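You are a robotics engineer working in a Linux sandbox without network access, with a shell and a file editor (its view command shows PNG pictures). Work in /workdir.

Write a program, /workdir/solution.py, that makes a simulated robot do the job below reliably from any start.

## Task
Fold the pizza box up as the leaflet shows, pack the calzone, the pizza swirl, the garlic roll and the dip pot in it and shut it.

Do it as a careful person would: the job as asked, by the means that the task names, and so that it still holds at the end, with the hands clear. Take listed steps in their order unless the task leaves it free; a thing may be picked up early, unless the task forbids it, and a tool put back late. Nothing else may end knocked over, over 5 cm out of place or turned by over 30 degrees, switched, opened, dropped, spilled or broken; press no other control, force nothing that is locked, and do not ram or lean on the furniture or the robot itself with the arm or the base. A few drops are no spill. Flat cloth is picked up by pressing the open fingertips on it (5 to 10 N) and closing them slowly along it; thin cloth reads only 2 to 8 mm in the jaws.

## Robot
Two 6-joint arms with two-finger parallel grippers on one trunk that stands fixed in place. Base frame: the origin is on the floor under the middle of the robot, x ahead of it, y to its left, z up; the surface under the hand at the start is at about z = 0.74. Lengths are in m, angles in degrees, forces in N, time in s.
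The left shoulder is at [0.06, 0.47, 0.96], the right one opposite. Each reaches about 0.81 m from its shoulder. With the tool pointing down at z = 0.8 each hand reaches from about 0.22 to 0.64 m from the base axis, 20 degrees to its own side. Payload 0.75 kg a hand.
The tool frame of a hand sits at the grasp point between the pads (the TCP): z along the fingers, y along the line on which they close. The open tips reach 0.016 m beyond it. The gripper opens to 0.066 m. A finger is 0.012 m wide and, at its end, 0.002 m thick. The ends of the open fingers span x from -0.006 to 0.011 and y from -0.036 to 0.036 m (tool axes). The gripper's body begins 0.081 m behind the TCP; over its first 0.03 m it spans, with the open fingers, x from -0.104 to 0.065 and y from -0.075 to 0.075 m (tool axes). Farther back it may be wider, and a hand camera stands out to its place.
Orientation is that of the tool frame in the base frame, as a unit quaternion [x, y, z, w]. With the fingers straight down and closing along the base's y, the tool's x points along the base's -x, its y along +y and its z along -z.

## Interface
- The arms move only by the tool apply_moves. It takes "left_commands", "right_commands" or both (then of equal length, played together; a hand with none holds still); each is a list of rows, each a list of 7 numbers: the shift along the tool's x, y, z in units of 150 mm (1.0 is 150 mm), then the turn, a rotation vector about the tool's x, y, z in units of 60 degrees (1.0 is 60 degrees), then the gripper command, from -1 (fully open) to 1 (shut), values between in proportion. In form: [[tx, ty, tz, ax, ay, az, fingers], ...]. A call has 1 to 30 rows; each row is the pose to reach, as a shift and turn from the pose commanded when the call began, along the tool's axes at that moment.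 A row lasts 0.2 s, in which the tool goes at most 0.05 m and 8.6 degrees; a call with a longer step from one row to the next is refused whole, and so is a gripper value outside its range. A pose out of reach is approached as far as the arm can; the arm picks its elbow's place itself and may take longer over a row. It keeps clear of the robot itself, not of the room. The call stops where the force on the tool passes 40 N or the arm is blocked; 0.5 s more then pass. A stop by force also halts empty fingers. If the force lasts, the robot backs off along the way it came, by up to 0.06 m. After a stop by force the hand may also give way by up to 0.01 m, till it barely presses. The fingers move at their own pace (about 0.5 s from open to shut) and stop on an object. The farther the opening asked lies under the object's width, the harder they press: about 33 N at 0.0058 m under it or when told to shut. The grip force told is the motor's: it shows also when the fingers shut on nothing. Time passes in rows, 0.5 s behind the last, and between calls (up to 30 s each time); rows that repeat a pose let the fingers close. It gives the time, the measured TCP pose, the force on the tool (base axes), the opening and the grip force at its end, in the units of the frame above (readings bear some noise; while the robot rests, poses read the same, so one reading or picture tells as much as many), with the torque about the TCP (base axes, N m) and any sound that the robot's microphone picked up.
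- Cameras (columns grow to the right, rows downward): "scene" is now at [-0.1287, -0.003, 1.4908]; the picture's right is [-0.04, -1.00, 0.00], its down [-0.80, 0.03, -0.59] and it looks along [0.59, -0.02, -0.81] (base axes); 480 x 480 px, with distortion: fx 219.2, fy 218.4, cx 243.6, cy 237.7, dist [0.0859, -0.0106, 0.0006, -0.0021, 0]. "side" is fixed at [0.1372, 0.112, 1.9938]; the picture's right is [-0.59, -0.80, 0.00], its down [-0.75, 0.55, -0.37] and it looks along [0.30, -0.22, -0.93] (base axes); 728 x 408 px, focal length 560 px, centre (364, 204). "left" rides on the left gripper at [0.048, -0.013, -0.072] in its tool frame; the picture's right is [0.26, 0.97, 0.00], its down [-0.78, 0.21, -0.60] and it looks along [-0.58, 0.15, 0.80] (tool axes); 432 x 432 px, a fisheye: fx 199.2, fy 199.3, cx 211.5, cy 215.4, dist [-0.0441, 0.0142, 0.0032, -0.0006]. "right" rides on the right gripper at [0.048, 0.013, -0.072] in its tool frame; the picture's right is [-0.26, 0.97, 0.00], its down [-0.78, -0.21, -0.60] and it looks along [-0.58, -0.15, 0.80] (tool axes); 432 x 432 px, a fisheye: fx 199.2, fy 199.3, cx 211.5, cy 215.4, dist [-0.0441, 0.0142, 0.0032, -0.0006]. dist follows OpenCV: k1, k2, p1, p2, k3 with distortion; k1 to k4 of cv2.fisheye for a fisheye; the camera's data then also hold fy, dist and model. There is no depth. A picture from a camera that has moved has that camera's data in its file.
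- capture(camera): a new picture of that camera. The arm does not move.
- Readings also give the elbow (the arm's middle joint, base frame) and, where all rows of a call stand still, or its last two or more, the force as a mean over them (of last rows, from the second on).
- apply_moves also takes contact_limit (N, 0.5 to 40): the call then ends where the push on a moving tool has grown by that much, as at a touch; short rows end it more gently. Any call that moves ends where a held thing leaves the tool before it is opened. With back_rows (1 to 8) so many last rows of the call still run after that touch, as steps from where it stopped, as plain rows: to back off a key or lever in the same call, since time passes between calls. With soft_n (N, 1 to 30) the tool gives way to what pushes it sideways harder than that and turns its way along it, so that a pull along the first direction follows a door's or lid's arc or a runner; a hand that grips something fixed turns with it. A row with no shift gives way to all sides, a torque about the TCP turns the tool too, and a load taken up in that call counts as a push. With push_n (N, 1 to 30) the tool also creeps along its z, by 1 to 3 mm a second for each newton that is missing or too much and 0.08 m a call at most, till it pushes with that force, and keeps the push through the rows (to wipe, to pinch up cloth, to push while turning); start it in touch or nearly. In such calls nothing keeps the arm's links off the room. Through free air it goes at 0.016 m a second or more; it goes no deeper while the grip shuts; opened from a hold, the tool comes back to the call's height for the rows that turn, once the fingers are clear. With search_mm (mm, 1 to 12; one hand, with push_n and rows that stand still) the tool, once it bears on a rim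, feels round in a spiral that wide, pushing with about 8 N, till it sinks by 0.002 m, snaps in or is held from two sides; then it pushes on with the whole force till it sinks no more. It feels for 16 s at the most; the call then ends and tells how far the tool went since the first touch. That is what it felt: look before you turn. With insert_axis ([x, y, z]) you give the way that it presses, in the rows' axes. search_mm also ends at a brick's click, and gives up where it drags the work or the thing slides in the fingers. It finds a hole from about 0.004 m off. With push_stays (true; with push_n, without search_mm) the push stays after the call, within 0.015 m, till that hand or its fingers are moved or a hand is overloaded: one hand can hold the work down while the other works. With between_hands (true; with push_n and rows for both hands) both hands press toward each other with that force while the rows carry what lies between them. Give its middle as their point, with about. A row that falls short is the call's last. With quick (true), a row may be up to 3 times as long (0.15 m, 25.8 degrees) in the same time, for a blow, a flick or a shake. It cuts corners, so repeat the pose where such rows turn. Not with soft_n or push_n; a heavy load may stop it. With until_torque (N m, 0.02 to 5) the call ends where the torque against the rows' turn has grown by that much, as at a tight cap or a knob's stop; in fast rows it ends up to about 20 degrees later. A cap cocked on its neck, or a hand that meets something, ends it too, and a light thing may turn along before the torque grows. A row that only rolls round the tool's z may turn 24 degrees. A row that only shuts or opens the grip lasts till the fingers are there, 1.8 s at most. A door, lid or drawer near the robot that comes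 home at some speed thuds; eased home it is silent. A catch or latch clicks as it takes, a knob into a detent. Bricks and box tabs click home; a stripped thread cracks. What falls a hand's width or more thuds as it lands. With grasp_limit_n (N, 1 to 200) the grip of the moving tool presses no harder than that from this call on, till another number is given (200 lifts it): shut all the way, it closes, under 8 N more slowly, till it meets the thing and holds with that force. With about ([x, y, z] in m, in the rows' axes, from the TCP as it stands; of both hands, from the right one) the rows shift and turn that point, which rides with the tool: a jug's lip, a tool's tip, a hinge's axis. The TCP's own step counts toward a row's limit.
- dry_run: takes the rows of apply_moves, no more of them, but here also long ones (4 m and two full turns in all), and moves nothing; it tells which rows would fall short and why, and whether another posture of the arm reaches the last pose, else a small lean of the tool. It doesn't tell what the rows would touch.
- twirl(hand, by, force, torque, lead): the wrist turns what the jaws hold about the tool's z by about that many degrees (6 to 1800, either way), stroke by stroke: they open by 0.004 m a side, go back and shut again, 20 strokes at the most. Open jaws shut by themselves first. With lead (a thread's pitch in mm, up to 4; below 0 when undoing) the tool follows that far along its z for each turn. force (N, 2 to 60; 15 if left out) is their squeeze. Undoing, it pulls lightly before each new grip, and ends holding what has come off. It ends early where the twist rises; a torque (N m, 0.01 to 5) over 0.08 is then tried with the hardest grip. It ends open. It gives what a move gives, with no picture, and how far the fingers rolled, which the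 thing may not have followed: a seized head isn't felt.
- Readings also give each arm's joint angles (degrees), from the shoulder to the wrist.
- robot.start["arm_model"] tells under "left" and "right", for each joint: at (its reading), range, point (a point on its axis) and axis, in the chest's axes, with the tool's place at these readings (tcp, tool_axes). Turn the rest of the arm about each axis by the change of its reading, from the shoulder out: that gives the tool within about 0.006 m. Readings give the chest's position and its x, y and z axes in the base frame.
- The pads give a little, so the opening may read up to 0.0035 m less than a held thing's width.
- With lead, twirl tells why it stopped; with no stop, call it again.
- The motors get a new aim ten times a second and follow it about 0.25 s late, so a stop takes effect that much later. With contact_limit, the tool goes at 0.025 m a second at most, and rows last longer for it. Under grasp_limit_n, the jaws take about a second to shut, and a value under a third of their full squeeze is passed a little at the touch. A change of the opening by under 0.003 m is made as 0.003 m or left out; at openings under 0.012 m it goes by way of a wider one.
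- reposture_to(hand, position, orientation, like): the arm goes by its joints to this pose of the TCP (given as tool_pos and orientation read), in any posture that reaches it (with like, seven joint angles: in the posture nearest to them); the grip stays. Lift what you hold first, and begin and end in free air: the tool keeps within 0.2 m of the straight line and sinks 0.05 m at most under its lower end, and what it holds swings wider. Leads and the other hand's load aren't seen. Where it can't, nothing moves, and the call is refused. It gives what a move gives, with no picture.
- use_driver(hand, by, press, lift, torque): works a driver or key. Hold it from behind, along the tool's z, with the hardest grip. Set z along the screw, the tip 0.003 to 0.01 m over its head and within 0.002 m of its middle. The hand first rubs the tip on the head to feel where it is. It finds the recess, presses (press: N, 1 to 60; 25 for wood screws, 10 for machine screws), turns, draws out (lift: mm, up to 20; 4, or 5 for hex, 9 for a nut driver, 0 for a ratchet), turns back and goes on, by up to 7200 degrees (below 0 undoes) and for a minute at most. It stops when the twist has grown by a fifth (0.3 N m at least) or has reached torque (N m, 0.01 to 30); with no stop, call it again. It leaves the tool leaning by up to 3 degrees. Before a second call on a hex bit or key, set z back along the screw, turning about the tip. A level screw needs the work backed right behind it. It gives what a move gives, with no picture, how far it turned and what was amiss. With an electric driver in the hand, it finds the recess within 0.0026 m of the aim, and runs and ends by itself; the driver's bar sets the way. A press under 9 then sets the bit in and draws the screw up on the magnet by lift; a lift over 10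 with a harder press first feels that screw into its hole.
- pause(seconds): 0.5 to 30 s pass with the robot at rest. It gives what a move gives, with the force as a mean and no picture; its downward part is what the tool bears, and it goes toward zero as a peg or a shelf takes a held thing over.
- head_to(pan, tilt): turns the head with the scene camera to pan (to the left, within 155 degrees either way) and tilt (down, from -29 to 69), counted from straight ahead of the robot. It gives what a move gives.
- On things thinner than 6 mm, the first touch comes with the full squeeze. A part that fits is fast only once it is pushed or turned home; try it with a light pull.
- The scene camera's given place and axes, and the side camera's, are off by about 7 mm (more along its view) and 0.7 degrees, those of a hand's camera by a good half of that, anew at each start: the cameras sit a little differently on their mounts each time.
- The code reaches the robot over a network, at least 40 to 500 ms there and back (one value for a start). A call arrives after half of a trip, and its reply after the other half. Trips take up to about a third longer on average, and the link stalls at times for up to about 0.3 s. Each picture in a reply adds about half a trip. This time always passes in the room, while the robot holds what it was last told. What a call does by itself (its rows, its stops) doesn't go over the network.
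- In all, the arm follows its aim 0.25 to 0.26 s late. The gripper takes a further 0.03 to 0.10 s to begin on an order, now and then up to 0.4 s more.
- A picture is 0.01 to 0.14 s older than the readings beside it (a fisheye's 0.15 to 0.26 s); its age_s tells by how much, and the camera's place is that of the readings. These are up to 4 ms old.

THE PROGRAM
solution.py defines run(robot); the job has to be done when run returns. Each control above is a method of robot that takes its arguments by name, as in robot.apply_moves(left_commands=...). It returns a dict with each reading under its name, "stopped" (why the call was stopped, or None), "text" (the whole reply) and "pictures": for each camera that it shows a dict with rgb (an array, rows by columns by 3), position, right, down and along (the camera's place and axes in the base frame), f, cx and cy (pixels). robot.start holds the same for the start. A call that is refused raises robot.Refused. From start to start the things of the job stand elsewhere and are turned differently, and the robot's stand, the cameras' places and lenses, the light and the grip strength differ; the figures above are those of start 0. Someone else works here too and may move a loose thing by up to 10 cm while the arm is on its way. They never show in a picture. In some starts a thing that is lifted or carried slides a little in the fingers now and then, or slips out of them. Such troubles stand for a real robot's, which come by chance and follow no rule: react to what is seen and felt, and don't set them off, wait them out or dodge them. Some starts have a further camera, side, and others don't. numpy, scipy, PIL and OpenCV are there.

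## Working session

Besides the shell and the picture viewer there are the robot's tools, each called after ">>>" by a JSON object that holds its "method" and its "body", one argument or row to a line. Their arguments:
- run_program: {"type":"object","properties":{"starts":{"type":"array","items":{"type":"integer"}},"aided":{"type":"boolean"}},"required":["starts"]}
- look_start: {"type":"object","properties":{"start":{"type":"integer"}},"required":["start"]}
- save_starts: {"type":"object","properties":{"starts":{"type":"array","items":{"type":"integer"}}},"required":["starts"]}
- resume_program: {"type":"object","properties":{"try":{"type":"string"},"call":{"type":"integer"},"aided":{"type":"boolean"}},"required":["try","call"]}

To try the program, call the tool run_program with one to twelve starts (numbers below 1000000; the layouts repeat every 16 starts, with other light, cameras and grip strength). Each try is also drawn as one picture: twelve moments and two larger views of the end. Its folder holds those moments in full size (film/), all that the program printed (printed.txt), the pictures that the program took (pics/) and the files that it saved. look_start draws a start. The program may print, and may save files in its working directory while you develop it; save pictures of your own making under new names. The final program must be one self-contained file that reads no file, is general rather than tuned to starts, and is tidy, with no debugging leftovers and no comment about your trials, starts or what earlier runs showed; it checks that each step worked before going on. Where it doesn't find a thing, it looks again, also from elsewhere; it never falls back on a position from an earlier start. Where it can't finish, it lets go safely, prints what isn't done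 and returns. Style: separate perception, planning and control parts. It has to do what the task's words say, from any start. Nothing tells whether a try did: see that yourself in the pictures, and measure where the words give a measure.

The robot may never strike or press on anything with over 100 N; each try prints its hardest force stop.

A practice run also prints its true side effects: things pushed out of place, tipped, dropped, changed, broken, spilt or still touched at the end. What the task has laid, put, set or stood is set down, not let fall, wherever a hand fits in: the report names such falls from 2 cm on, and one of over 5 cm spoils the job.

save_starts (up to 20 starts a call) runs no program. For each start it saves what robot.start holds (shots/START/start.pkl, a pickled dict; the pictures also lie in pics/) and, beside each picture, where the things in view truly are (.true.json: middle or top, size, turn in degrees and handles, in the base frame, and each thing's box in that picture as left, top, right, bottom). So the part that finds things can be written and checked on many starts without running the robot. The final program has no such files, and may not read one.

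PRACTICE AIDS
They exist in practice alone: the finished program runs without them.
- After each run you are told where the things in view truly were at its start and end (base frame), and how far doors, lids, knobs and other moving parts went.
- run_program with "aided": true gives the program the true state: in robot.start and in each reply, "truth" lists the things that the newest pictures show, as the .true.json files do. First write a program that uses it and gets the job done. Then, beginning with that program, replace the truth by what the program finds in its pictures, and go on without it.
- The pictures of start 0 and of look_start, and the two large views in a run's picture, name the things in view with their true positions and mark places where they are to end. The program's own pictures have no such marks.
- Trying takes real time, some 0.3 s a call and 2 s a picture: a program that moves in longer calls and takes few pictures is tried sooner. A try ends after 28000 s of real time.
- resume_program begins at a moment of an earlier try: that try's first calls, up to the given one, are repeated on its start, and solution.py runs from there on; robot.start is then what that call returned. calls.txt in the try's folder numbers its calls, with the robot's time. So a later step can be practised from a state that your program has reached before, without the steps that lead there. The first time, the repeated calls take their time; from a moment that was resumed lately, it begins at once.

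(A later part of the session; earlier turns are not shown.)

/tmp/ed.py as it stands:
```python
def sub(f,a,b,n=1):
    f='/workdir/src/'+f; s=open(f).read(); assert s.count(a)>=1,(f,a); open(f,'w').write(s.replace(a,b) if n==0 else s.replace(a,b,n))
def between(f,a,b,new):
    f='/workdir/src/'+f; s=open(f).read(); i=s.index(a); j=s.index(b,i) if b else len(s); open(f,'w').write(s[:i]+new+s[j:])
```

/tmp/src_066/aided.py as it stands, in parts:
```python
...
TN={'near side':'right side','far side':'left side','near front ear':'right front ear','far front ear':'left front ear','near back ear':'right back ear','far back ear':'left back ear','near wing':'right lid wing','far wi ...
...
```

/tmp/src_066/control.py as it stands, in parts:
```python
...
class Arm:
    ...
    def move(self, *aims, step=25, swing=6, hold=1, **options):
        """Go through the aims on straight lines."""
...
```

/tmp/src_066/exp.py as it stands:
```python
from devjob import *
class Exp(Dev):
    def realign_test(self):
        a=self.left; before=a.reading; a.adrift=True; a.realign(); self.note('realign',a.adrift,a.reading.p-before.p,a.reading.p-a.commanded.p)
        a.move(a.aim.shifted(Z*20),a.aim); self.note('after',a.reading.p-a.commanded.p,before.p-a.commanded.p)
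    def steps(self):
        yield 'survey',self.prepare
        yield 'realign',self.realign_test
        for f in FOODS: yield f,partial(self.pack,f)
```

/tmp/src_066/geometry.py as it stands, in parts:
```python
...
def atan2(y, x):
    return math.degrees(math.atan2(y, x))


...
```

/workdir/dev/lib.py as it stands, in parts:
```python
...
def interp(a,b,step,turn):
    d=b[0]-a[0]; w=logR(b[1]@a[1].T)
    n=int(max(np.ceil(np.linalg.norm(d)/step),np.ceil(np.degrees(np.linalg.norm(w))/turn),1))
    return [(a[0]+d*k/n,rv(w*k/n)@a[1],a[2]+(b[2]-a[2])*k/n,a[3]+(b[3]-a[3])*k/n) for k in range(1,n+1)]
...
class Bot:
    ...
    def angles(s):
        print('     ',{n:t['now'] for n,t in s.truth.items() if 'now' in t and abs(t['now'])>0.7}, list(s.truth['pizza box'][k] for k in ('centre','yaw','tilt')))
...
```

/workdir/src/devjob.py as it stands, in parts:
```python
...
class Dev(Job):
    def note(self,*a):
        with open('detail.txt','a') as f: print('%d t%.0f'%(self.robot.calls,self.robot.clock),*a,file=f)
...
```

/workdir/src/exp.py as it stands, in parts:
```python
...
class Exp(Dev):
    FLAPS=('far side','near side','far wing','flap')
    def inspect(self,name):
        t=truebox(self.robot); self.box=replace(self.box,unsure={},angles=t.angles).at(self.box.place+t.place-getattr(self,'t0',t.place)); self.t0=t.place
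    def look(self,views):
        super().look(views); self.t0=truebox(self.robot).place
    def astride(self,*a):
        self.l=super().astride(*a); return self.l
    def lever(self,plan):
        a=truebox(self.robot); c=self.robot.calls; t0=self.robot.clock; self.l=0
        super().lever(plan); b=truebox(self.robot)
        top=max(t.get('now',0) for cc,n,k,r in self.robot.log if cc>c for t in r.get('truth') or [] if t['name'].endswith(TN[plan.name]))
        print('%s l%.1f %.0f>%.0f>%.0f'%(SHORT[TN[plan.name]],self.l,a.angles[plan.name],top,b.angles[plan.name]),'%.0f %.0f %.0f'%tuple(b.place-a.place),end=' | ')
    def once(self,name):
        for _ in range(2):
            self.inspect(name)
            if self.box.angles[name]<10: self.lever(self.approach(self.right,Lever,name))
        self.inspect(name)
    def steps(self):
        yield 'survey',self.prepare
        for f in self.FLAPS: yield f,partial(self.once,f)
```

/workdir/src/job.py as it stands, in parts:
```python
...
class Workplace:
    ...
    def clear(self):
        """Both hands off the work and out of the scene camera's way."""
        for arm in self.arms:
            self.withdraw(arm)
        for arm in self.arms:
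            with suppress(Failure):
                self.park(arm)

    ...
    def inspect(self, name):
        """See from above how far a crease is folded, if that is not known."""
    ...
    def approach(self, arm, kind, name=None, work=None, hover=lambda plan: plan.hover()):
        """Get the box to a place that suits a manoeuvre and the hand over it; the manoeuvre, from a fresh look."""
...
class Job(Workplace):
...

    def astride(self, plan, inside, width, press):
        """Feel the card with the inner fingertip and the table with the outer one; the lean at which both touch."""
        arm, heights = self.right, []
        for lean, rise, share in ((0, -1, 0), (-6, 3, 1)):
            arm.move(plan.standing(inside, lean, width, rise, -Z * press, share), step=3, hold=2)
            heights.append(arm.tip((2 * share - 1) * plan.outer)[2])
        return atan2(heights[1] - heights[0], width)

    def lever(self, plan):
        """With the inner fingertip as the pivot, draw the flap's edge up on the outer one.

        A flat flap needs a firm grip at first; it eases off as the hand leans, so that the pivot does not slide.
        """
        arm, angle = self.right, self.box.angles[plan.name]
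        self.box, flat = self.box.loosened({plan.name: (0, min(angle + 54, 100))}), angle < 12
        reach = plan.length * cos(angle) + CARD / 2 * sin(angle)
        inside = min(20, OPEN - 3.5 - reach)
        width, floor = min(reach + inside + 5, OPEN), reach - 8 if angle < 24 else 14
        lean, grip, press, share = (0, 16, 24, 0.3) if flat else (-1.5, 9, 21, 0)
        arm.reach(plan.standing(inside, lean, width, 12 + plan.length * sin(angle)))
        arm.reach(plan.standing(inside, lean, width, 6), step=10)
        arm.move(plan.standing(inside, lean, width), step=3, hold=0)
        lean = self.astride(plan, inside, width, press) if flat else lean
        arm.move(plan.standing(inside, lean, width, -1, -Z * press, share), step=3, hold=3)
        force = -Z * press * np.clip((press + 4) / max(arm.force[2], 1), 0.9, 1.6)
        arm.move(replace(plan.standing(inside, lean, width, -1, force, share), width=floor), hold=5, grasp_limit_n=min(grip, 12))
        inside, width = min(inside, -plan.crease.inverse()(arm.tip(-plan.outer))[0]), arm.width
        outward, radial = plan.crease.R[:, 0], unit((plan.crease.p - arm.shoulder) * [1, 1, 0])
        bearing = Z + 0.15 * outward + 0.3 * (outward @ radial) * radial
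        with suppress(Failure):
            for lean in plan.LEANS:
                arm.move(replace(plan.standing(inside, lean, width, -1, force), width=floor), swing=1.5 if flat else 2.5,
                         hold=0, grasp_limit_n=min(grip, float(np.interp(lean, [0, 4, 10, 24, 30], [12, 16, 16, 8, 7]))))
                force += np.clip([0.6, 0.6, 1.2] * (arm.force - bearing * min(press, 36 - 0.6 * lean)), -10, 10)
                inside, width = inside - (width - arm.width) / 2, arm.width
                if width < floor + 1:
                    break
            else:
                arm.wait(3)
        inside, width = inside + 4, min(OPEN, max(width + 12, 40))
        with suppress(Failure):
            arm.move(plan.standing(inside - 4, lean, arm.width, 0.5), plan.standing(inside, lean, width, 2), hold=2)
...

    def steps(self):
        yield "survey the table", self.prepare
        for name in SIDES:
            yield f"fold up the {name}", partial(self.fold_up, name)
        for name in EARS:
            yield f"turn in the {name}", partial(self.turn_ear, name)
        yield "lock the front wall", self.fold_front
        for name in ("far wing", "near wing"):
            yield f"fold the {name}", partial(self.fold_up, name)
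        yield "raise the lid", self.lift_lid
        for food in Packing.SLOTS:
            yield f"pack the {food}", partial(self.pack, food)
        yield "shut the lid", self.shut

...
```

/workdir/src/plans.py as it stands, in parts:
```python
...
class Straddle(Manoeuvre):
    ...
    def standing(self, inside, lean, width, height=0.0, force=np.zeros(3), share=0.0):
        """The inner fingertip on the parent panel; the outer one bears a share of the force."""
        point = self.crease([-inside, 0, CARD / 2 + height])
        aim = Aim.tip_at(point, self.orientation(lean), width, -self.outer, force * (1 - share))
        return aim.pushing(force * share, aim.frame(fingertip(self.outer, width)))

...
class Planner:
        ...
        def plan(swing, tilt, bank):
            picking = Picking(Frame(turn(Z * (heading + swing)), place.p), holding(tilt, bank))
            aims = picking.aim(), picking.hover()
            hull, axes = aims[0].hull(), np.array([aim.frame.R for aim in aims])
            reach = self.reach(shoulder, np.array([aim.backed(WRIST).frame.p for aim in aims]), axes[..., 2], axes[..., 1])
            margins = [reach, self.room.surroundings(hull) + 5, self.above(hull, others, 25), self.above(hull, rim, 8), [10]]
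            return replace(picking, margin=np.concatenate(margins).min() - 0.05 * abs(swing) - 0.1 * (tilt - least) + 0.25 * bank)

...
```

>>> {"method": "run_program", "body": {
  "starts": [4,13,14,8,5,10],
  "aided": true
}}

```text
start 4: the program ran to its end; ended at 437 s after 250 calls; force stops 0; side effects: none; picture: runs/072_start4/film.png
truly, at the start (base frame, m): pizza box middle [0.343, -0.15, 0.741], turned 168.0 degrees; calzone middle [0.36, 0.154, 0.762], turned -87.0 degrees; pizza box inside top [0.342, -0.152, 0.743], turned 168.0 degrees; pizza swirl middle [0.44, 0.15, 0.76], turned -53.0 degrees; garlic roll middle [0.52, 0.145, 0.762], turned -93.0 degrees; dip pot middle [0.598, 0.141, 0.762], turned -83.0 degrees; cooling board middle [0.48, 0.147, 0.745], turned -93.0 degrees; pizza box inner wall middle [0.38, 0.021, 0.741], turned to 0.0 degrees (shut 90.0, open 0.0); folded class t-shirt middle [0.426, 0.373, 0.791], turned -90.0 degrees; pizza box wall top middle [0.374, -0.006, 0.741], turned to -0.0 degrees (shut 90.0, open 0.0); folded class t-shirt middle [0.428, 0.38, 0.771], turned -89.0 degrees; folded class t-shirt middle [0.416, 0.374, 0.75], turned -91.0 degrees; pizza box front wall middle [0.368, -0.032, 0.741], turned to -0.0 degrees (shut 90.0, open 0.0); pizza box right front ear middle [0.256, -0.006, 0.741], turned to -0.0 degrees (shut 90.0, open 0.0); pizza box right side middle [0.23, -0.126, 0.741], turned to 0.0 degrees (shut 90.0, open 0.0); pizza box left front ear middle [0.482, -0.055, 0.741], turned to -0.0 degrees (shut 90.0, open 0.0)
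truly, at the end (base frame, m): pizza box middle [0.411, -0.148, 0.742], turned 167.0 degrees; calzone middle [0.36, 0.154, 0.762], turned -87.0 degrees; pizza box inside top [0.41, -0.15, 0.743], turned 167.0 degrees; pizza swirl middle [0.44, 0.15, 0.76], turned -53.0 degrees; garlic roll middle [0.52, 0.145, 0.762], turned -93.0 degrees; dip pot middle [0.598, 0.141, 0.762], turned -83.0 degrees; pizza box lid flap middle [0.334, -0.485, 0.75], turned to 24.1 degrees (shut 90.0, open 0.0); folded class t-shirt middle [0.426, 0.373, 0.791], turned -90.0 degrees; folded class t-shirt middle [0.428, 0.38, 0.771], turned -89.0 degrees; pizza box lid middle [0.358, -0.379, 0.741], turned to 0.0 degrees (shut 90.0, open 0.0); folded class t-shirt middle [0.416, 0.374, 0.75], turned -91.0 degrees; pizza box right lid wing middle [0.254, -0.358, 0.742], turned to 0.4 degrees (shut 90.0, open 0.0); pizza box left lid wing middle [0.461, -0.405, 0.742], turned to 0.4 degrees (shut 90.0, open 0.0); pizza box back wall middle [0.384, -0.266, 0.742], turned to -0.1 degrees (shut 90.0, open 0.0); pizza box right back ear middle [0.271, -0.24, 0.742], turned to 0.2 degrees (shut 90.0, open 0.0); pizza box left back ear middle [0.497, -0.291, 0.742], turned to 0.2 degrees (shut 90.0, open 0.0)
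truly, parts that move: pizza box inner wall turns from 90 (shut) to 0 (open) degrees: 0 at the start, 0 to 0 on the way, -0 at the end; pizza box wall top turns from 90 (shut) to 0 (open) degrees: -0 at the start, -0 to -0 on the way, -0 at the end; pizza box front wall turns from 90 (shut) to 0 (open) degrees: -0 at the start, -0 to 0.1 on the way, 0.1 at the end; pizza box right front ear turns from 90 (shut) to 0 (open) degrees: -0 at the start, -0 to -0 on the way, 0 at the end; pizza box right side turns from 90 (shut) to 0 (open) degrees: 0 at the start, 0 to 8.4 on the way, 1 at the end; pizza box left front ear turns from 90 (shut) to 0 (open) degrees: -0 at the start, -0 to -0 on the way, 0 at the end; pizza box right back ear turns from 90 (shut) to 0 (open) degrees: 0 at the start, 0 to 0.3 on the way, 0.2 at the end; pizza box back wall turns from 90 (shut) to 0 (open) degrees: -0 at the start, -0.3 to 0.1 on the way, -0.1 at the end
fS l-2.4 0>6>1 -1 0 0 | fS l-2.4 1>10>0 1 1 0 | nS l-2.3 0>8>0 -1 0 -0 | nS l-2.0 0>3>1 1 -1 0 | fW l-2.0 0>11>0 0 1 0 | fW l-2.0 0>11>0 0 0 0 | FL l-2.1 0>15>2 -1 -4 0 | FL l-2.2 2>49>24 0 -1 0 | 250 t437 END flap  | nS=1 FL=24 box 411 -148 742 yaw -13 tilt 0
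wall 283

start 13: the program ran to its end; ended at 486 s after 319 calls; force stops 1, the hardest at 40 N; side effects: none; picture: runs/072_start13/film.png
truly, at the start (base frame, m): pizza box middle [0.322, -0.173, 0.741], turned 175.0 degrees; calzone middle [0.228, 0.151, 0.762], turned -81.0 degrees; pizza box inside top [0.322, -0.175, 0.743], turned 175.0 degrees; pizza swirl middle [0.307, 0.155, 0.76], turned -47.0 degrees; garlic roll middle [0.387, 0.16, 0.762], turned -87.0 degrees; dip pot middle [0.465, 0.165, 0.762], turned -77.0 degrees; cooling board middle [0.347, 0.158, 0.745], turned -87.0 degrees; folded class t-shirt middle [0.376, 0.373, 0.791], turned -90.0 degrees; pizza box front wall middle [0.333, -0.053, 0.741], turned to -0.0 degrees (shut 90.0, open 0.0); pizza box wall top middle [0.336, -0.025, 0.741], turned to -0.0 degrees (shut 90.0, open 0.0); folded class t-shirt middle [0.378, 0.38, 0.771], turned -89.0 degrees; pizza box inner wall middle [0.338, 0.001, 0.741], turned to 0.0 degrees (shut 90.0, open 0.0); pizza box left side middle [0.437, -0.184, 0.741], turned to 0.0 degrees (shut 90.0, open 0.0); pizza box right side middle [0.207, -0.162, 0.741], turned to 0.0 degrees (shut 90.0, open 0.0); folded class t-shirt middle [0.366, 0.374, 0.75], turned -91.0 degrees; pizza box left front ear middle [0.448, -0.062, 0.741], turned to -0.0 degrees (shut 90.0, open 0.0)
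truly, at the end (base frame, m): pizza box middle [0.352, -0.137, 0.742], turned 178.0 degrees; calzone middle [0.228, 0.151, 0.762], turned -81.0 degrees; pizza box inside top [0.352, -0.139, 0.743], turned 178.0 degrees; pizza swirl middle [0.307, 0.155, 0.76], turned -47.0 degrees; garlic roll middle [0.387, 0.16, 0.762], turned -87.0 degrees; dip pot middle [0.465, 0.165, 0.762], turned -77.0 degrees; folded class t-shirt middle [0.376, 0.373, 0.791], turned -90.0 degrees; folded class t-shirt middle [0.378, 0.38, 0.771], turned -89.0 degrees; pizza box lid flap middle [0.34, -0.484, 0.742], turned to 0.2 degrees (shut 90.0, open 0.0); folded class t-shirt middle [0.366, 0.374, 0.75], turned -91.0 degrees; pizza box lid middle [0.344, -0.373, 0.741], turned to 0.2 degrees (shut 90.0, open 0.0); pizza box right lid wing middle [0.238, -0.373, 0.742], turned to 0.3 degrees (shut 90.0, open 0.0); pizza box left lid wing middle [0.45, -0.38, 0.742], turned to 0.4 degrees (shut 90.0, open 0.0); pizza box back wall middle [0.348, -0.258, 0.742], turned to -0.3 degrees (shut 90.0, open 0.0); pizza box right back ear middle [0.232, -0.254, 0.742], turned to 0.3 degrees (shut 90.0, open 0.0); pizza box left back ear middle [0.463, -0.261, 0.742], turned to 0.2 degrees (shut 90.0, open 0.0)
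truly, parts that move: pizza box front wall turns from 90 (shut) to 0 (open) degrees: -0 at the start, -0 to 0.2 on the way, 0 at the end; pizza box wall top turns from 90 (shut) to 0 (open) degrees: -0 at the start, -0 to -0 on the way, 0 at the end; pizza box inner wall turns from 90 (shut) to 0 (open) degrees: 0 at the start, 0 to 0 on the way, 0 at the end; pizza box left side turns from 90 (shut) to 0 (open) degrees: 0 at the start, 0 to 9.6 on the way, 0.3 at the end; pizza box right side turns from 90 (shut) to 0 (open) degrees: 0 at the start, 0 to 0.2 on the way, 0.2 at the end; pizza box left front ear turns from 90 (shut) to 0 (open) degrees: -0 at the start, -0 to 1 on the way, 0.4 at the end; pizza box right front ear turns from 90 (shut) to 0 (open) degrees: -0 at the start, -0 to 0.2 on the way, 0.2 at the end; pizza box lid flap turns from 90 (shut) to 0 (open) degrees: 0 at the start, 0 to 11.9 on the way, 0.2 at the end
fS l-2.5 0>10>0 3 0 -0 | fS l-2.3 0>9>0 0 1 0 | nS l-2.4 0>0>0 -3 -1 0 | nS l-2.1 0>0>0 -1 -1 -0 | fW l-2.3 0>11>0 0 1 0 | fW l-2.3 0>14>0 2 0 0 | FL l-2.5 0>11>0 -1 -4 0 | FL l-2.8 0>12>0 -1 -3 0 | 319 t486 END flap  |  box 352 -137 742 yaw -2 tilt 0
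wall 319

start 14: the program ran to its end; ended at 340 s after 238 calls; force stops 0; side effects: none; picture: runs/072_start14/film.png
truly, at the start (base frame, m): pizza box middle [0.445, -0.104, 0.741], turned 144.0 degrees; calzone middle [0.39, 0.231, 0.762], turned -84.0 degrees; pizza box inside top [0.444, -0.105, 0.743], turned 144.0 degrees; pizza swirl middle [0.47, 0.231, 0.76], turned -50.0 degrees; garlic roll middle [0.55, 0.231, 0.762], turned -90.0 degrees; dip pot middle [0.628, 0.231, 0.762], turned -80.0 degrees; pizza box right side middle [0.351, -0.037, 0.741], turned to 0.0 degrees (shut 90.0, open 0.0); pizza box right back ear middle [0.282, -0.134, 0.741], turned to 0.0 degrees (shut 90.0, open 0.0); pizza box back wall middle [0.375, -0.202, 0.741], turned to -0.0 degrees (shut 90.0, open 0.0); pizza box right front ear middle [0.423, 0.063, 0.741], turned to -0.0 degrees (shut 90.0, open 0.0); pizza box right lid wing middle [0.22, -0.237, 0.741], turned to 0.0 degrees (shut 90.0, open 0.0); pizza box front wall middle [0.516, -0.006, 0.741], turned to -0.0 degrees (shut 90.0, open 0.0); pizza box lid middle [0.308, -0.296, 0.741], turned to -0.0 degrees (shut 90.0, open 0.0); pizza box left side middle [0.539, -0.171, 0.741], turned to 0.0 degrees (shut 90.0, open 0.0); pizza box left back ear middle [0.469, -0.269, 0.741], turned to 0.0 degrees (shut 90.0, open 0.0); pizza box wall top middle [0.532, 0.016, 0.741], turned to -0.0 degrees (shut 90.0, open 0.0)
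truly, at the end (base frame, m): pizza box middle [0.5, -0.098, 0.741], turned 146.0 degrees; calzone middle [0.39, 0.231, 0.762], turned -84.0 degrees; pizza box inside top [0.499, -0.1, 0.743], turned 146.0 degrees; pizza swirl middle [0.47, 0.231, 0.76], turned -50.0 degrees; garlic roll middle [0.55, 0.231, 0.762], turned -90.0 degrees; dip pot middle [0.628, 0.231, 0.762], turned -80.0 degrees; pizza box lid flap middle [0.308, -0.385, 0.749], turned to 23.1 degrees (shut 90.0, open 0.0); folded class t-shirt middle [0.526, 0.423, 0.791], turned -90.0 degrees; folded class t-shirt middle [0.528, 0.43, 0.771], turned -89.0 degrees; pizza box left lid wing middle [0.455, -0.356, 0.742], turned to 0.2 degrees (shut 90.0, open 0.0); folded class t-shirt middle [0.516, 0.424, 0.75], turned -91.0 degrees; pizza box lid middle [0.369, -0.295, 0.741], turned to -0.0 degrees (shut 90.0, open 0.0); pizza box right lid wing middle [0.279, -0.238, 0.742], turned to 0.1 degrees (shut 90.0, open 0.0); pizza box left back ear middle [0.529, -0.262, 0.742], turned to 0.2 degrees (shut 90.0, open 0.0); pizza box back wall middle [0.433, -0.199, 0.741], turned to 0.0 degrees (shut 90.0, open 0.0); cooling board middle [0.51, 0.231, 0.745], turned -90.0 degrees
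truly, parts that move: pizza box right side turns from 90 (shut) to 0 (open) degrees: 0 at the start, 0 to 10.5 on the way, 0.3 at the end; pizza box right back ear turns from 90 (shut) to 0 (open) degrees: 0 at the start, 0 to 0.3 on the way, 0.2 at the end; pizza box back wall turns from 90 (shut) to 0 (open) degrees: -0 at the start, -0.2 to 0.2 on the way, 0 at the end; pizza box right front ear turns from 90 (shut) to 0 (open) degrees: -0 at the start, -0 to -0 on the way, 0 at the end; pizza box right lid wing turns from 90 (shut) to 0 (open) degrees: 0 at the start, 0 to 0.1 on the way, 0.1 at the end; pizza box front wall turns from 90 (shut) to 0 (open) degrees: -0 at the start, -0 to 0.2 on the way, 0.1 at the end; pizza box lid turns from 90 (shut) to 0 (open) degrees: -0 at the start, -0 to 0.1 on the way, -0 at the end; pizza box left side turns from 90 (shut) to 0 (open) degrees: 0 at the start, 0 to 3.4 on the way, 1 at the end
fS l-2.3 0>3>1 1 2 0 | fS l-2.4 1>1>1 2 -1 0 | nS l-2.2 0>1>1 1 -2 -0 | nS l-2.3 1>10>0 1 0 0 | fW l-2.4 0>11>0 1 0 0 | fW l-2.5 0>11>0 1 -1 -1 | FL l-2.0 0>48>23 1 1 0 | 238 t340 END flap  | fS=1 FL=23 box 500 -98 741 yaw -34 tilt 0
wall 228

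start 8: the program ran to its end; ended at 274 s after 172 calls; force stops 3, the hardest at 40 N; side effects: none; picture: runs/072_start8/film.png
truly, at the start (base frame, m): pizza box middle [0.319, -0.23, 0.741], turned 171.0 degrees; calzone middle [0.284, 0.087, 0.762], turned -88.0 degrees; pizza box inside top [0.319, -0.232, 0.743], turned 171.0 degrees; pizza swirl middle [0.364, 0.082, 0.76], turned -54.0 degrees; garlic roll middle [0.444, 0.078, 0.762], turned -94.0 degrees; dip pot middle [0.522, 0.073, 0.762], turned -84.0 degrees; pizza box left side middle [0.433, -0.249, 0.741], turned to 0.0 degrees (shut 90.0, open 0.0); pizza box leaflet middle [0.599, -0.313, 0.873], turned -93.0 degrees; pizza box left front ear middle [0.453, -0.128, 0.741], turned to -0.0 degrees (shut 90.0, open 0.0); pizza box left back ear middle [0.413, -0.368, 0.741], turned to 0.0 degrees (shut 90.0, open 0.0); pizza box front wall middle [0.339, -0.111, 0.741], turned to -0.0 degrees (shut 90.0, open 0.0); pizza box back wall middle [0.299, -0.349, 0.741], turned to -0.0 degrees (shut 90.0, open 0.0); pizza box wall top middle [0.343, -0.084, 0.741], turned to -0.0 degrees (shut 90.0, open 0.0); pizza box inner wall middle [0.347, -0.057, 0.741], turned to 0.0 degrees (shut 90.0, open 0.0); pizza box right side middle [0.205, -0.211, 0.741], turned to 0.0 degrees (shut 90.0, open 0.0); pizza box right front ear middle [0.225, -0.091, 0.741], turned to -0.0 degrees (shut 90.0, open 0.0)
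truly, at the end (base frame, m): pizza box middle [0.372, -0.227, 0.741], turned 175.0 degrees; calzone middle [0.284, 0.087, 0.762], turned -88.0 degrees; pizza box inside top [0.372, -0.228, 0.743], turned 175.0 degrees; pizza swirl middle [0.364, 0.082, 0.76], turned -54.0 degrees; garlic roll middle [0.444, 0.078, 0.762], turned -94.0 degrees; dip pot middle [0.522, 0.073, 0.762], turned -84.0 degrees; pizza box lid middle [0.35, -0.462, 0.741], turned to -0.0 degrees (shut 90.0, open 0.0); pizza box lid flap middle [0.339, -0.572, 0.741], turned to 0.0 degrees (shut 90.0, open 0.0); pizza box right lid wing middle [0.244, -0.455, 0.742], turned to 0.0 degrees (shut 90.0, open 0.0); pizza box left lid wing middle [0.455, -0.475, 0.742], turned to 0.2 degrees (shut 90.0, open 0.0); pizza box back wall middle [0.361, -0.347, 0.741], turned to 0.0 degrees (shut 90.0, open 0.0); folded class t-shirt middle [0.376, 0.273, 0.791], turned -90.0 degrees; folded class t-shirt middle [0.378, 0.28, 0.771], turned -89.0 degrees; pizza box right back ear middle [0.246, -0.335, 0.742], turned to 0.3 degrees (shut 90.0, open 0.0); pizza box left back ear middle [0.476, -0.357, 0.742], turned to 0.4 degrees (shut 90.0, open 0.0); folded class t-shirt middle [0.366, 0.274, 0.75], turned -91.0 degrees
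truly, parts that move: pizza box left side turns from 90 (shut) to 0 (open) degrees: 0 at the start, 0 to 12 on the way, 0.3 at the end; pizza box left front ear turns from 90 (shut) to 0 (open) degrees: -0 at the start, -0 to 0.7 on the way, 0.7 at the end; pizza box left back ear turns from 90 (shut) to 0 (open) degrees: 0 at the start, 0 to 0.4 on the way, 0.4 at the end; pizza box front wall turns from 90 (shut) to 0 (open) degrees: -0 at the start, -0 to 0.2 on the way, 0.2 at the end; pizza box back wall turns from 90 (shut) to 0 (open) degrees: -0 at the start, -0 to 0.1 on the way, 0 at the end; pizza box wall top turns from 90 (shut) to 0 (open) degrees: -0 at the start, -0 to -0 on the way, 0 at the end; pizza box inner wall turns from 90 (shut) to 0 (open) degrees: 0 at the start, 0 to 0 on the way, 0 at the end; pizza box right side turns from 90 (shut) to 0 (open) degrees: 0 at the start, 0 to 0.2 on the way, 0.2 at the end
fS l-2.2 0>12>0 -4 0 0 | fS l-1.7 0>12>0 -4 1 1 | nS l0.2 0>0>0 0 0 0 | FAIL near side 168 the right arm stopped in row 4 (right hand): the force on the tool pas lever
172 t274 END near side  |  box 372 -227 741 yaw -5 tilt 0
wall 189

start 5: the program ran to its end; ended at 364 s after 221 calls; force stops 0; side effects: none; picture: runs/072_start5/film.png
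truly, at the start (base frame, m): pizza box middle [0.423, -0.162, 0.741], turned 179.0 degrees; calzone middle [0.254, 0.104, 0.762], turned -80.0 degrees; pizza box inside top [0.423, -0.163, 0.743], turned 179.0 degrees; pizza swirl middle [0.334, 0.11, 0.76], turned -46.0 degrees; garlic roll middle [0.414, 0.116, 0.762], turned -86.0 degrees; dip pot middle [0.492, 0.122, 0.762], turned -76.0 degrees; cooling board middle [0.374, 0.113, 0.745], turned -86.0 degrees; pizza box right side middle [0.307, -0.16, 0.741], turned to 0.0 degrees (shut 90.0, open 0.0); pizza box right front ear middle [0.309, -0.038, 0.741], turned to -0.0 degrees (shut 90.0, open 0.0); pizza box front wall middle [0.424, -0.041, 0.741], turned to -0.0 degrees (shut 90.0, open 0.0); pizza box wall top middle [0.425, -0.014, 0.741], turned to -0.0 degrees (shut 90.0, open 0.0); folded class t-shirt middle [0.426, 0.323, 0.791], turned -90.0 degrees; pizza box inner wall middle [0.425, 0.013, 0.741], turned to 0.0 degrees (shut 90.0, open 0.0); folded class t-shirt middle [0.428, 0.33, 0.771], turned -89.0 degrees; pizza box right back ear middle [0.306, -0.281, 0.741], turned to 0.0 degrees (shut 90.0, open 0.0); folded class t-shirt middle [0.416, 0.324, 0.75], turned -91.0 degrees
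truly, at the end (base frame, m): pizza box middle [0.347, -0.285, 0.742], turned -170.0 degrees; calzone middle [0.254, 0.104, 0.762], turned -80.0 degrees; pizza box inside top [0.347, -0.287, 0.743], turned -170.0 degrees; pizza swirl middle [0.334, 0.11, 0.76], turned -46.0 degrees; garlic roll middle [0.414, 0.116, 0.762], turned -86.0 degrees; dip pot middle [0.492, 0.122, 0.762], turned -76.0 degrees; pizza box right lid wing middle [0.284, -0.54, 0.742], turned to 0.0 degrees (shut 90.0, open 0.0); pizza box lid middle [0.388, -0.518, 0.741], turned to 0.2 degrees (shut 90.0, open 0.0); folded class t-shirt middle [0.426, 0.323, 0.791], turned -90.0 degrees; pizza box right back ear middle [0.254, -0.424, 0.742], turned to 0.2 degrees (shut 90.0, open 0.0); pizza box back wall middle [0.368, -0.404, 0.742], turned to -0.2 degrees (shut 90.0, open 0.0); folded class t-shirt middle [0.428, 0.33, 0.771], turned -89.0 degrees; pizza box lid flap middle [0.407, -0.627, 0.741], turned to -0.0 degrees (shut 90.0, open 0.0); pizza box left lid wing middle [0.492, -0.503, 0.747], turned to 17.3 degrees (shut 90.0, open 0.0); folded class t-shirt middle [0.416, 0.324, 0.75], turned -91.0 degrees; pizza box left back ear middle [0.481, -0.383, 0.742], turned to 0.2 degrees (shut 90.0, open 0.0)
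truly, parts that move: pizza box right side turns from 90 (shut) to 0 (open) degrees: 0 at the start, 0 to 13.3 on the way, 0.2 at the end; pizza box right front ear turns from 90 (shut) to 0 (open) degrees: -0 at the start, -0 to -0 on the way, 0 at the end; pizza box front wall turns from 90 (shut) to 0 (open) degrees: -0 at the start, -0 to 0.1 on the way, 0 at the end; pizza box wall top turns from 90 (shut) to 0 (open) degrees: -0 at the start, -0 to -0 on the way, 0 at the end; pizza box inner wall turns from 90 (shut) to 0 (open) degrees: 0 at the start, 0 to 0 on the way, -0 at the end; pizza box right back ear turns from 90 (shut) to 0 (open) degrees: 0 at the start, 0 to 0.2 on the way, 0.2 at the end; pizza box back wall turns from 90 (shut) to 0 (open) degrees: -0 at the start, -0.3 to 0.1 on the way, -0.2 at the end; pizza box left side turns from 90 (shut) to 0 (open) degrees: 0 at the start, 0 to 14.9 on the way, 0.2 at the end
fS l-2.0 0>15>0 1 1 0 | fS l-1.9 0>12>0 2 0 0 | nS l-2.8 0>13>0 -3 0 0 | nS l-2.6 0>12>0 -1 1 1 | fW l-2.0 0>18>3 3 0 1 | FAIL far wing 218 the right arm cannot reach [ 496. -507.  828.] lever
221 t364 END far wing  | fW=17 box 347 -285 742 yaw 10 tilt 0
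wall 253

start 10: the program ran to its end; ended at 310 s after 214 calls; force stops 0; side effects: none; picture: runs/072_start10/film.png
truly, at the start (base frame, m): pizza box middle [0.366, -0.258, 0.741], turned -176.0 degrees; calzone middle [0.264, 0.057, 0.762], turned -87.0 degrees; pizza box inside top [0.366, -0.259, 0.743], turned -176.0 degrees; pizza swirl middle [0.344, 0.053, 0.76], turned -53.0 degrees; garlic roll middle [0.424, 0.05, 0.762], turned -93.0 degrees; dip pot middle [0.501, 0.046, 0.762], turned -83.0 degrees; pizza box left side middle [0.482, -0.25, 0.741], turned to 0.0 degrees (shut 90.0, open 0.0); pizza box front wall middle [0.359, -0.137, 0.741], turned to -0.0 degrees (shut 90.0, open 0.0); cooling board middle [0.384, 0.052, 0.745], turned -93.0 degrees; pizza box right side middle [0.251, -0.265, 0.741], turned to 0.0 degrees (shut 90.0, open 0.0); pizza box back wall middle [0.374, -0.378, 0.741], turned to -0.0 degrees (shut 90.0, open 0.0); pizza box leaflet middle [0.614, -0.323, 0.873], turned -85.0 degrees; pizza box wall top middle [0.357, -0.11, 0.741], turned to -0.0 degrees (shut 90.0, open 0.0); pizza box inner wall middle [0.355, -0.083, 0.741], turned to 0.0 degrees (shut 90.0, open 0.0); pizza box left front ear middle [0.474, -0.128, 0.741], turned to -0.0 degrees (shut 90.0, open 0.0); pizza box right front ear middle [0.243, -0.143, 0.741], turned to -0.0 degrees (shut 90.0, open 0.0)
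truly, at the end (base frame, m): pizza box middle [0.371, -0.381, 0.741], turned -177.0 degrees; calzone middle [0.264, 0.057, 0.762], turned -87.0 degrees; pizza box inside top [0.371, -0.383, 0.743], turned -177.0 degrees; pizza swirl middle [0.344, 0.053, 0.76], turned -53.0 degrees; garlic roll middle [0.424, 0.05, 0.762], turned -93.0 degrees; dip pot middle [0.501, 0.046, 0.762], turned -83.0 degrees; pizza box back wall middle [0.378, -0.501, 0.742], turned to 0.0 degrees (shut 90.0, open 0.0); pizza box right back ear middle [0.262, -0.507, 0.742], turned to 0.2 degrees (shut 90.0, open 0.0); pizza box right side middle [0.255, -0.387, 0.742], turned to 0.3 degrees (shut 90.0, open 0.0); pizza box lid middle [0.384, -0.617, 0.742], turned to -0.0 degrees (shut 90.0, open 0.0); folded class t-shirt middle [0.376, 0.273, 0.791], turned -90.0 degrees; pizza box left back ear middle [0.492, -0.495, 0.749], turned to 0.1 degrees (shut 90.0, open 0.0); pizza box right lid wing middle [0.279, -0.626, 0.742], turned to 0.0 degrees (shut 90.0, open 0.0); folded class t-shirt middle [0.378, 0.28, 0.771], turned -89.0 degrees; pizza box left side middle [0.485, -0.375, 0.749], turned to 19.1 degrees (shut 90.0, open 0.0); pizza box left lid wing middle [0.49, -0.614, 0.742], turned to 0.0 degrees (shut 90.0, open 0.0)
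truly, parts that move: pizza box left side turns from 90 (shut) to 0 (open) degrees: 0 at the start, 0 to 41.8 on the way, 19.1 at the end; pizza box front wall turns from 90 (shut) to 0 (open) degrees: -0 at the start, -0 to 0.1 on the way, 0 at the end; pizza box right side turns from 90 (shut) to 0 (open) degrees: 0 at the start, 0 to 0.3 on the way, 0.3 at the end; pizza box back wall turns from 90 (shut) to 0 (open) degrees: -0 at the start, -0 to 0.2 on the way, 0 at the end; pizza box wall top turns from 90 (shut) to 0 (open) degrees: -0 at the start, -0 to -0 on the way, 0 at the end; pizza box inner wall turns from 90 (shut) to 0 (open) degrees: 0 at the start, 0 to 0 on the way, -0 at the end; pizza box left front ear turns from 90 (shut) to 0 (open) degrees: -0 at the start, -0 to -0 on the way, -0 at the end; pizza box right front ear turns from 90 (shut) to 0 (open) degrees: -0 at the start, -0 to 0.1 on the way, 0.1 at the end
fS l-2.3 0>17>2 0 1 0 | fS l-2.2 2>42>19 -1 0 -0 | FAIL near side 211 the box does not stay where it is needed approach
214 t310 END near side  | fS=19 box 371 -381 741 yaw 3 tilt 0
wall 234
```

```bash
cd /workdir; python dev/strokes.py 066 2>&1 | cut -c1-420 | head -20; python dev/strokes.py 061 2>&1 | cut -c1-500 | head; sed -n '/def lever/,/def overfold/p' /tmp/src_066/job.py; python dev/lev2.py 072_start4 0 2 6 7; python dev/lev2.py 072_start13 2
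```

```text
066_start0 fS@80 0>32>13 d21/-4 | fS@112 14>43>21 d30/-5 | fS@137 21>50>26 d30/-5 | fS@175 26>57>31 d31/-5 | fS@212 30>106>61 d28/0 | nS@277 0>32>14 d16/3 STOP | nS@310 14>41>19 d26/2 | nS@339 18>47>24 d23/2 | nS@368 24>41>23 SLIP d18/0 STOP | nS@389 23>53>26 d24/-2
066_start10 fS@89 -0>33>12 SLIP d13/-2 | fS@123 12>41>19 d25/-3 | fS@161 18>50>25 d23/-3 | fS@198 25>64>49 d23/0 | nS@264 0>27>9 SLIP d13/-1 | nS@309 9>34>14 d20/-1 | nS@353 14>40>17 d16/-2 STOP | nS@396 17>48>23 d20/-1 STOP | nS@441 23>43>24 d21/-2 STOP | nS@481 24>55>28 d21/-1 STOP | nS@526 28>100>56 d22/-1
066_start13 fS@81 0>14>0 SLIP d6/-2 | fS@108 0>16>2 SLIP d6/-2 | fS@143 2>30>12 d27/-7 | fS@185 11>37>16 d31/-7 | fS@247 17>43>20 d23/-7 STOP
066_start14 fS@80 0>16>1 SLIP d15/-4 | fS@108 0>29>11 d20/-7 | fS@150 11>38>17 SLIP d23/-5 STOP | fS@180 17>36>15 SLIP d24/-6 STOP | fS@216 16>38>17 d28/-5 STOP | fS@245 17>39>17 d27/-1 | fS@283 17>40>18 d26/-4 | fS@321 18>42>19 d35/-2 | fS@359 19>34>20 SLIP d19/-1 STOP | fS@385 20>45>21 d21/-3 | fS@423 21>47>23 d26/0 | fS@455 23>50>26 d24/-1 | fS@492 25>51>26 d31/0 | fS@521 26>51>25 d30/0 | fS@559 26>51>26 d28/-1 | 
066_start2 fS@81 -0>33>14 d17/-5 | fS@114 14>42>20 d23/-5 | fS@142 20>48>24 d28/-6 STOP | fS@171 24>51>28 d28/-6 | fS@208 27>36>27 SLIP d8/0 STOP | fS@231 27>35>27 SLIP d14/0 STOP | fS@252 27>35>27 d4/0 STOP | fS@273 27>57>30 d30/-6 | fS@309 30>99>56 d26/0 | nS@360 0>31>11 SLIP d21/4 | nS@393 11>36>15 d27/4 | nS@436 15>40>18 SLIP d21/2 STOP | nS@463 18>46>22 d24/2 | nS@507 22>53>27 d27/2 STOP | nS@551 27>58>31 d28/1 
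066_start4 fS@80 0>19>4 SLIP d11/-4 | fS@108 4>34>15 d21/-7 | fS@149 15>40>19 d32/-7 | fS@187 19>44>22 d30/-8 | fS@249 22>50>26 d24/-6 STOP
066_start5 fS@89 0>32>14 d13/-5 | fS@122 14>42>20 d28/-6 | fS@150 20>48>24 d25/-5 STOP | fS@186 24>52>28 d31/-6 | fS@224 28>90>51 d26/-4 STOP | nS@318 0>30>10 SLIP d17/1 | nS@349 10>43>21 d19/2 | nS@382 21>51>26 d21/2 | nS@426 26>58>28 d23/0 | nS@453 28>63>35 d23/1
066_start8 fS@83 0>27>7 SLIP d8/-5 | fS@123 7>42>19 d14/-6 | fS@165 19>31>21 d19/0 STOP | fS@198 20>36>21 d20/-1 STOP | fS@230 20>49>25 d25/-5 STOP
061_start19 
061_start24 
061_start26 
061_start27 
061_start29 
061_start30 
    def lever(self, plan):
        """With the inner fingertip as the pivot, draw the flap's edge up along the outer finger."""
        arm, angle = self.right, self.box.angles[plan.name]
        self.box, low = self.box.loosened({plan.name: (max(angle - 6, 0), min(angle + 54, 100))}), angle < 12
        reach = plan.length * cos(angle) + CARD / 2 * sin(angle)
        inside = min(18, OPEN - 4 - reach)
        width, floor = reach + inside + 4, plan.length + 1 if low else 20
        lean, press, share = -atan2(CARD, width) if low else -1.5, 22, 0.3 * low
        arm.reach(plan.standing(inside, lean, width, 12 + plan.length * sin(angle)))
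        arm.reach(plan.standing(inside, lean, width, 6), step=10)
        arm.move(plan.standing(inside, lean, width), plan.standing(inside, lean, width, -1, press, 0, share), step=3, hold=3)
        press *= np.clip(28 / max(arm.force[2], 1), 0.9, 1.6)
        arm.move(replace(plan.standing(inside, lean, width, -1, press, 4, share), width=floor), hold=5, grasp_limit_n=11)
        inside, grip = min(inside, -plan.crease.inverse()(arm.tip(-plan.outer))[0]), 11
        with suppress(Failure):
            for lean in np.arange(0, 28.1, 2.5 if low else 4):
                arm.move(replace(plan.standing(inside, lean, arm.width, -1, press, 4), width=floor),
                         swing=1.3 if low else 2, hold=0, grasp_limit_n=grip)
                press += np.clip(1.4 * min(24 - arm.force[2], 29 - norm(arm.force)), -8, 14)
                inside, grip = inside + 0.6, float(np.clip(0.8 * arm.force[2], grip, 18))
                if arm.width < floor + 0.7:
                    press = min(press, 16)
                    if low:
                        break
            arm.wait(3)
        lean, width = max(lean - 2, 0), min(OPEN, max(arm.width + 14, 50))
        with suppress(Failure):
            arm.move(plan.standing(inside, lean, arm.width, 1), hold=0)
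        with suppress(Failure):
            arm.move(plan.standing(inside, lean, width, 2), plan.standing(inside, lean / 2, width, 8), step=4, hold=0)
        arm.move(plan.standing(inside, 0, width, 15 + plan.length), hold=0)

    def overfold(self, name, seconds):
(73, 90, 'far side', '0>6>1', '-1 0 0') dir -49
  80 in -14,2.1 l-1 w65.9/0 F  -9   1   5 slide  -2   1 dq  0.7  0.2 a0
  81 in -13,1.8 l0 w65.9/0 F  -2   1  26 slide   0  -0 dq  0.0 -0.0 a0
  83 in -12,1.9 l-2 w65.9/0 F   5  -0  13 slide  -1  -1 dq -1.5  3.2 a0
  84 in -12,1.9 l-2 w62.5/11 F   5   1  23 slide  -0  -0 dq -0.3  0.6 a1
  85 in -12,1.7 l1 w62.5/10 F   5   2  24 slide   0  -0 dq -1.2  2.1 a4
  86 in -12,1.9 l3 w62.2/15 F   9  -5  21 slide  -0   0 dq -1.0  1.9 a6
  87 in -12,1.9 l4 w41.8/0 F  -7  -0  27 slide   1  -1 dq -1.2  2.6 a1
  88 in -12,1.8 l5 w40.3/0 F  16  -5  22 slide  -0   0 dq -0.7  1.4 a1
(123, 140, 'near side', '0>8>0', '-1 0 -0') dir 113
  130 in -17,2.4 l0 w65.9/0 F  -4   1   4 slide  -3  -1 dq  0.9  0.1 a0
  131 in -17,2.3 l1 w65.9/0 F   3  -2  22 slide   0  -0 dq -0.0 -0.0 a0
  133 in -16,2.1 l-2 w65.9/0 F  -6  -1  20 slide  -1  -0 dq  1.1 -1.9 a0
  134 in -17,2.1 l-1 w61.4/10 F  -5  -1  28 slide  -0   0 dq  0.1 -0.3 a0
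  135 in -17,2.2 l1 w61.4/10 F  -8  -2  27 slide   0   0 dq  0.1 -0.6 a4
  136 in -17,2.2 l3 w61.4/14 F  -2   5  24 slide  -0  -0 dq  0.4 -1.0 a6
  137 in -17,2.3 l5 w61.1/14 F  -5   3  25 slide  -0  -0 dq  0.5 -1.2 a8
  138 in -16,2.4 l7 w40.3/0 F  -2   2  20 slide  -2   2 dq  0.9 -1.7 a0
  139 in -10,5.1 l8 w52.2/0 F  10  -1  -5 slide   0   4 dq -0.7  0.4 a0
(201, 220, 'flap', '0>15>2', '-1 -4 0') dir -102
  208 in -22,2.9 l0 w65.9/0 F  -1  -1   5 slide  -2   1 dq  1.2 -0.0 a0
  209 in -22,2.5 l0 w65.9/0 F  -2   1  24 slide   0  -0 dq  0.1 -0.0 a0
  211 in -22,2.4 l-3 w65.9/0 F  -6  -2  23 slide  -1   1 dq  0.6 -0.5 a0
  212 in -21,2.0 l-2 w59.9/11 F  -7  -1  27 slide  -0  -1 dq  0.1 -0.2 a0
  213 in -22,2.1 l-0 w59.9/12 F  -3  -2  19 slide   0   0 dq -0.1 -0.5 a4
  214 in -22,1.9 l2 w59.9/14 F  -3  -4  22 slide  -0   0 dq -0.1 -0.3 a7
  215 in -22,2.3 l5 w59.6/14 F  -3  -3  22 slide   0   0 dq  0.1 -0.6 a11
  216 in -21,1.9 l8 w59.2/14 F  -5  -3  29 slide  -0  -0 dq  0.2 -0.4 a15
  217 in -21,2.7 l10 w35.2/0 F   0   2  16 slide  -3  -3 dq  1.0 -1.4 a1
  218 in -21,2.7 l12 w28.9/0 F  -8  -9  34 slide  -2  -2 dq  0.5 -0.5 a2
(223, 247, 'flap', '2>49>24', '0 -1 0') dir -101
  230 in -24,4.5 l-1 w65.9/0 F  -5   0   4 slide   3  -0 dq  1.1 -0.0 a2
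  231 in -23,2.6 l-1 w65.9/0 F  -1   1  17 slide  -1  -0 dq  0.4  0.0 a2
  233 in -23,2.5 l-3 w65.5/0 F  -5  -1  23 slide  -1   0 dq  0.7 -0.8 a2
  234 in -22,2.3 l-2 w61.1/11 F  -5  -1  27 slide  -0  -3 dq  0.1 -0.1 a1
  235 in -22,2.4 l-0 w61.1/11 F  -1   0  17 slide  -0  -0 dq -0.2 -0.3 a4
  236 in -22,2.6 l2 w60.7/14 F  -2  -6  22 slide   0   0 dq -0.1 -0.3 a8
  237 in -22,2.0 l5 w60.3/15 F  -6  -4  28 slide  -0  -0 dq  0.0 -0.4 a13
  238 in -22,2.3 l7 w59.9/14 F  -5  -4  26 slide  -0  -0 dq  0.2 -0.6 a17
  239 in -22,2.2 l11 w59.6/14 F  -3  -3  26 slide   0  -0 dq  0.5 -1.0 a22
  240 in -22,2.4 l13 w58.8/13 F  -2  -5  23 slide  -0  -0 dq  0.5 -0.8 a26
  241 in -22,2.5 l17 w58.1/10 F  -6  -4  27 slide   0  -0 dq  0.9 -1.2 a31
  242 in -22,2.9 l21 w57.3/7 F  -4  -4  25 slide   0   0 dq  1.3 -1.6 a37
  243 in -22,2.7 l25 w56.2/9 F  -3  -3  24 slide  -0  -0 dq  1.5 -1.6 a43
  244 in -22,2.9 l28 w55.1/5 F  -3  -2  21 slide  -0   0 dq  1.6 -1.7 a49
  245 in -22,2.8 l29 w55.1/5 F  -3  -2  21 slide  -0  -0 dq  0.0 -0.0 a49
(167, 181, 'near side', '0>0>0', '-3 -1 0') dir 120
  174 in -14,4.1 l-0 w66.0/0 F  -2   0   4 slide   1  -0 dq  0.7  0.1 a0
  175 in -13,2.1 l0 w66.0/1 F   2  -0  18 slide  -1   0 dq  0.3 -0.0 a0
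  176 in -13,2.1 l-2 w66.0/1 F   9  -0   5 slide  -0   0 dq -0.4  1.4 a0
  177 in -13,2.0 l2 w66.0/0 F  -5  -1  23 slide  -1   0 dq  0.6 -2.0 a0
  178 in -13,2.2 l2 w40.8/3 F   1  -4  24 slide  -3   4 dq  0.1 -0.2 a0
  179 in -13,2.2 l4 w40.5/1 F  -4  -1  25 slide  -0   0 dq  0.6 -1.4 a0
  180 in -12,2.5 l5 w52.4/0 F   6  -1  -4 slide   0  -2 dq -0.1  0.0 a0
```

```bash
cd /workdir; cat > /tmp/e1.py <<'EOF'
exec(open('/tmp/ed.py').read())
between('job.py',"    def astride(self","    def lever(","    PARAM = 20, 24, 0.15\n\n")
sub('job.py',"(0, 16, 24, 0.3) if flat","(-atan2(CARD, width), *self.PARAM[:2], 0.3) if flat")
sub('job.py',"""        arm.move(plan.standing(inside, lean, width), step=3, hold=0)
        lean = self.astride(plan, inside, width, press) if flat else lean
        arm.move(plan.standing(inside, lean, width, -1, -Z * press, share), step=3, hold=3)
        force = -Z * press * np.clip((press + 4) / max(arm.force[2], 1), 0.9, 1.6)
""","""        arm.move(plan.standing(inside, lean, width), plan.standing(inside, lean, width, -1, -Z * 22, share), step=3, hold=3)
        force = -Z * 22 * np.clip(26 / max(arm.force[2], 1), 0.9, 1.6)
""")
sub('job.py',"bearing = Z + 0.15 * outward + 0.3 * (outward @ radial) * radial","bearing = Z + self.PARAM[2] * outward + 6 / press * (outward @ radial) * radial")
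sub('job.py',"np.interp(lean, [0, 4, 10, 24, 30], [12, 16, 16, 8, 7])","np.interp(lean, [0, 5, 11, 18, 24, 30], [14, grip, grip, 12, 8, 7])")
sub('job.py',"bearing * min(press, 36 - 0.6 * lean)","bearing * min(press, np.interp(lean, [11, 20, 30], [press, 24, 18]))")
sub('devjob.py',"""    def astride(self,*a):
        r=super().astride(*a); self.note('astride %.1f'%r); return r
""","")
sub('exp.py',"""    def astride(self,*a):
        self.l=super().astride(*a); return self.l
""","")
sub('exp.py',"print('%s l%.1f %.0f>%.0f>%.0f'%(SHORT[TN[plan.name]],self.l,","print('%s %s %.0f>%.0f>%.0f'%(SHORT[TN[plan.name]],'%d/%d/%.1f'%self.PARAM,")
between('exp.py',"    def once(","    def steps","""    def once(self,name):
        for self.PARAM in ((20,24,.15),(24,24,.15),(20,30,.15),(25,30,.15),(25,30,.3)):
            self.inspect(name)
            if self.box.angles[name]<1.3:
                try: self.lever(self.approach(self.right,Lever,name))
                except Failure as e: print('F',str(e)[:50]); self.clear()
        self.inspect(name)
""")
sub('exp.py',"('far side','near side','far wing','flap')","('far side','near side','far wing','near wing','flap')")
EOF
python /tmp/e1.py; grep -n "station\|FAIL" runs/072_start10/detail.txt | cut -c1-200; grep -A1 "station" runs/072_start10/detail.txt | grep look | tail -3
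```

```text
3:69 t113 station Lever [ 365.6 -262.7    2.7] -> [ 313. -306.    2.]
6:83 t139 station Lever [ 329.6 -292.1    4.8] -> [ 313. -306.    2.]
16:143 t216 station Lever [ 317.4 -299.4    5.3] -> [ 367. -387.    4.]
19:157 t236 station Lever [ 367.8 -386.7    2.2] -> [ 367. -387.    4.]
22:171 t253 station Lever [ 368.  -386.4    2.2] -> [ 367. -387.    4.]
25:185 t270 station Lever [ 368.  -386.3    2.2] -> [ 367. -387.    4.]
28:199 t287 station Lever [ 368.8 -386.     2.2] -> [ 367. -387.    4.]
31:211 t302 FAIL near side the box does not stay where it is needed ['once', 'approach'] fS=19 box 371 -381 741 yaw 3 tilt 0
174 t256 look 1 at [ 370.  -381.     3.1] moved [2.  5.4 0.9] err [-2.  -5.2 -0.8] 
188 t273 look 1 at [ 370.  -381.     3.1] moved [2.  5.3 0.9] err [-1.8 -5.3 -0.8] 
202 t290 look 1 at [ 371.  -381.     3.1] moved [2.2 5.  1. ] err [-2.3 -4.9 -0.8] 
```

```bash
cd /workdir; python dev/log.py 072_start10 73 82; python dev/log.py 072_start10 147 156; python dev/log.py 072_start5 214 219
```

```text
73 r5 365,-261,31 F2,2,3 w66/0 c-3,-2,-7 box=366,-258,741,y4,t0 
74 r2 367,-265,26 F-4,-3,3 w66/0 c1,0,-4 
75 r2 366,-263,27 F5,2,-5 w66/0 c0,2,3 
76 r7 366,-263,18 F1,-0,13 w66/0 c-9,-4,-11 
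77 r11 313,-306,19 F5,5,-2 w66/0 c-4,-5,-2 box=331,-286,741,y6,t0 
78 r3 313,-306,19 F4,4,-2 w66/0 c-3,-6,-2 
79 r3 313,-308,18 F5,4,-2 w66/0 c-3,-6,-2 box=331,-288,741,y6,t0 
80 r8 313,-306,119 F-1,-0,-5 w66/0 c2,2,4 box=331,-287,741,y6,t0 
81 r4 417,-293,117 F-8,-3,0 w66/0 c3,0,-1 
82 pause0.5 
147 r5 316,-301,29 F1,1,4 w66/0 c-3,-2,-5 fS=19 box=318,-295,741,y6,t0 
148 r2 318,-302,25 F-6,-2,3 w66/0 c2,-1,-3 
149 r2 319,-301,27 F2,2,-5 w66/0 c3,0,2 
150 r7 319,-302,19 F-1,-0,12 w66/0 c-6,-4,-7 
151 r15 365,-381,19 F-5,5,12 w66/0 c-2,-12,-8 box=364,-370,741,y4,t0 
152 r4 371,-389,19 F-8,4,14 w66/0 c-2,-12,-8 box=369,-378,741,y3,t0 
153 r3 372,-392,19 F-0,5,10 w66/0 c-5,-10,-7 box=371,-381,741,y3,t0 
154 r8 368,-388,118 F-1,0,-5 w66/0 c4,-1,5 box=370,-381,742,y3,t0 
155 r3 263,-386,117 F6,2,-2 w66/0 c-2,-1,2 
156 pause0.5 
214 r3 486,-515,23 F11,0,24 w57/13 c-25,-5,-21 fW=22 box=350,-286,742,y10,t0 
215 r3 485,-515,25 F12,-1,24 w57/12 c-26,-4,-22 fW=26 
216 r3 483,-516,26 F10,1,27 w56/9 c-26,-4,-22 fW=32 
217 r3 482,-516,28 F6,-1,26 w55/6 c-24,0,-21 fW=38 
218 r3 482,-516,30 F4,-0,23 w54/6 c-21,-2,-20 fW=44 
219 r4 486,-515,33 F-4,-1,11 w66/0 c-4,0,-3 fW=17 box=348,-287,742,y10,t0 
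```

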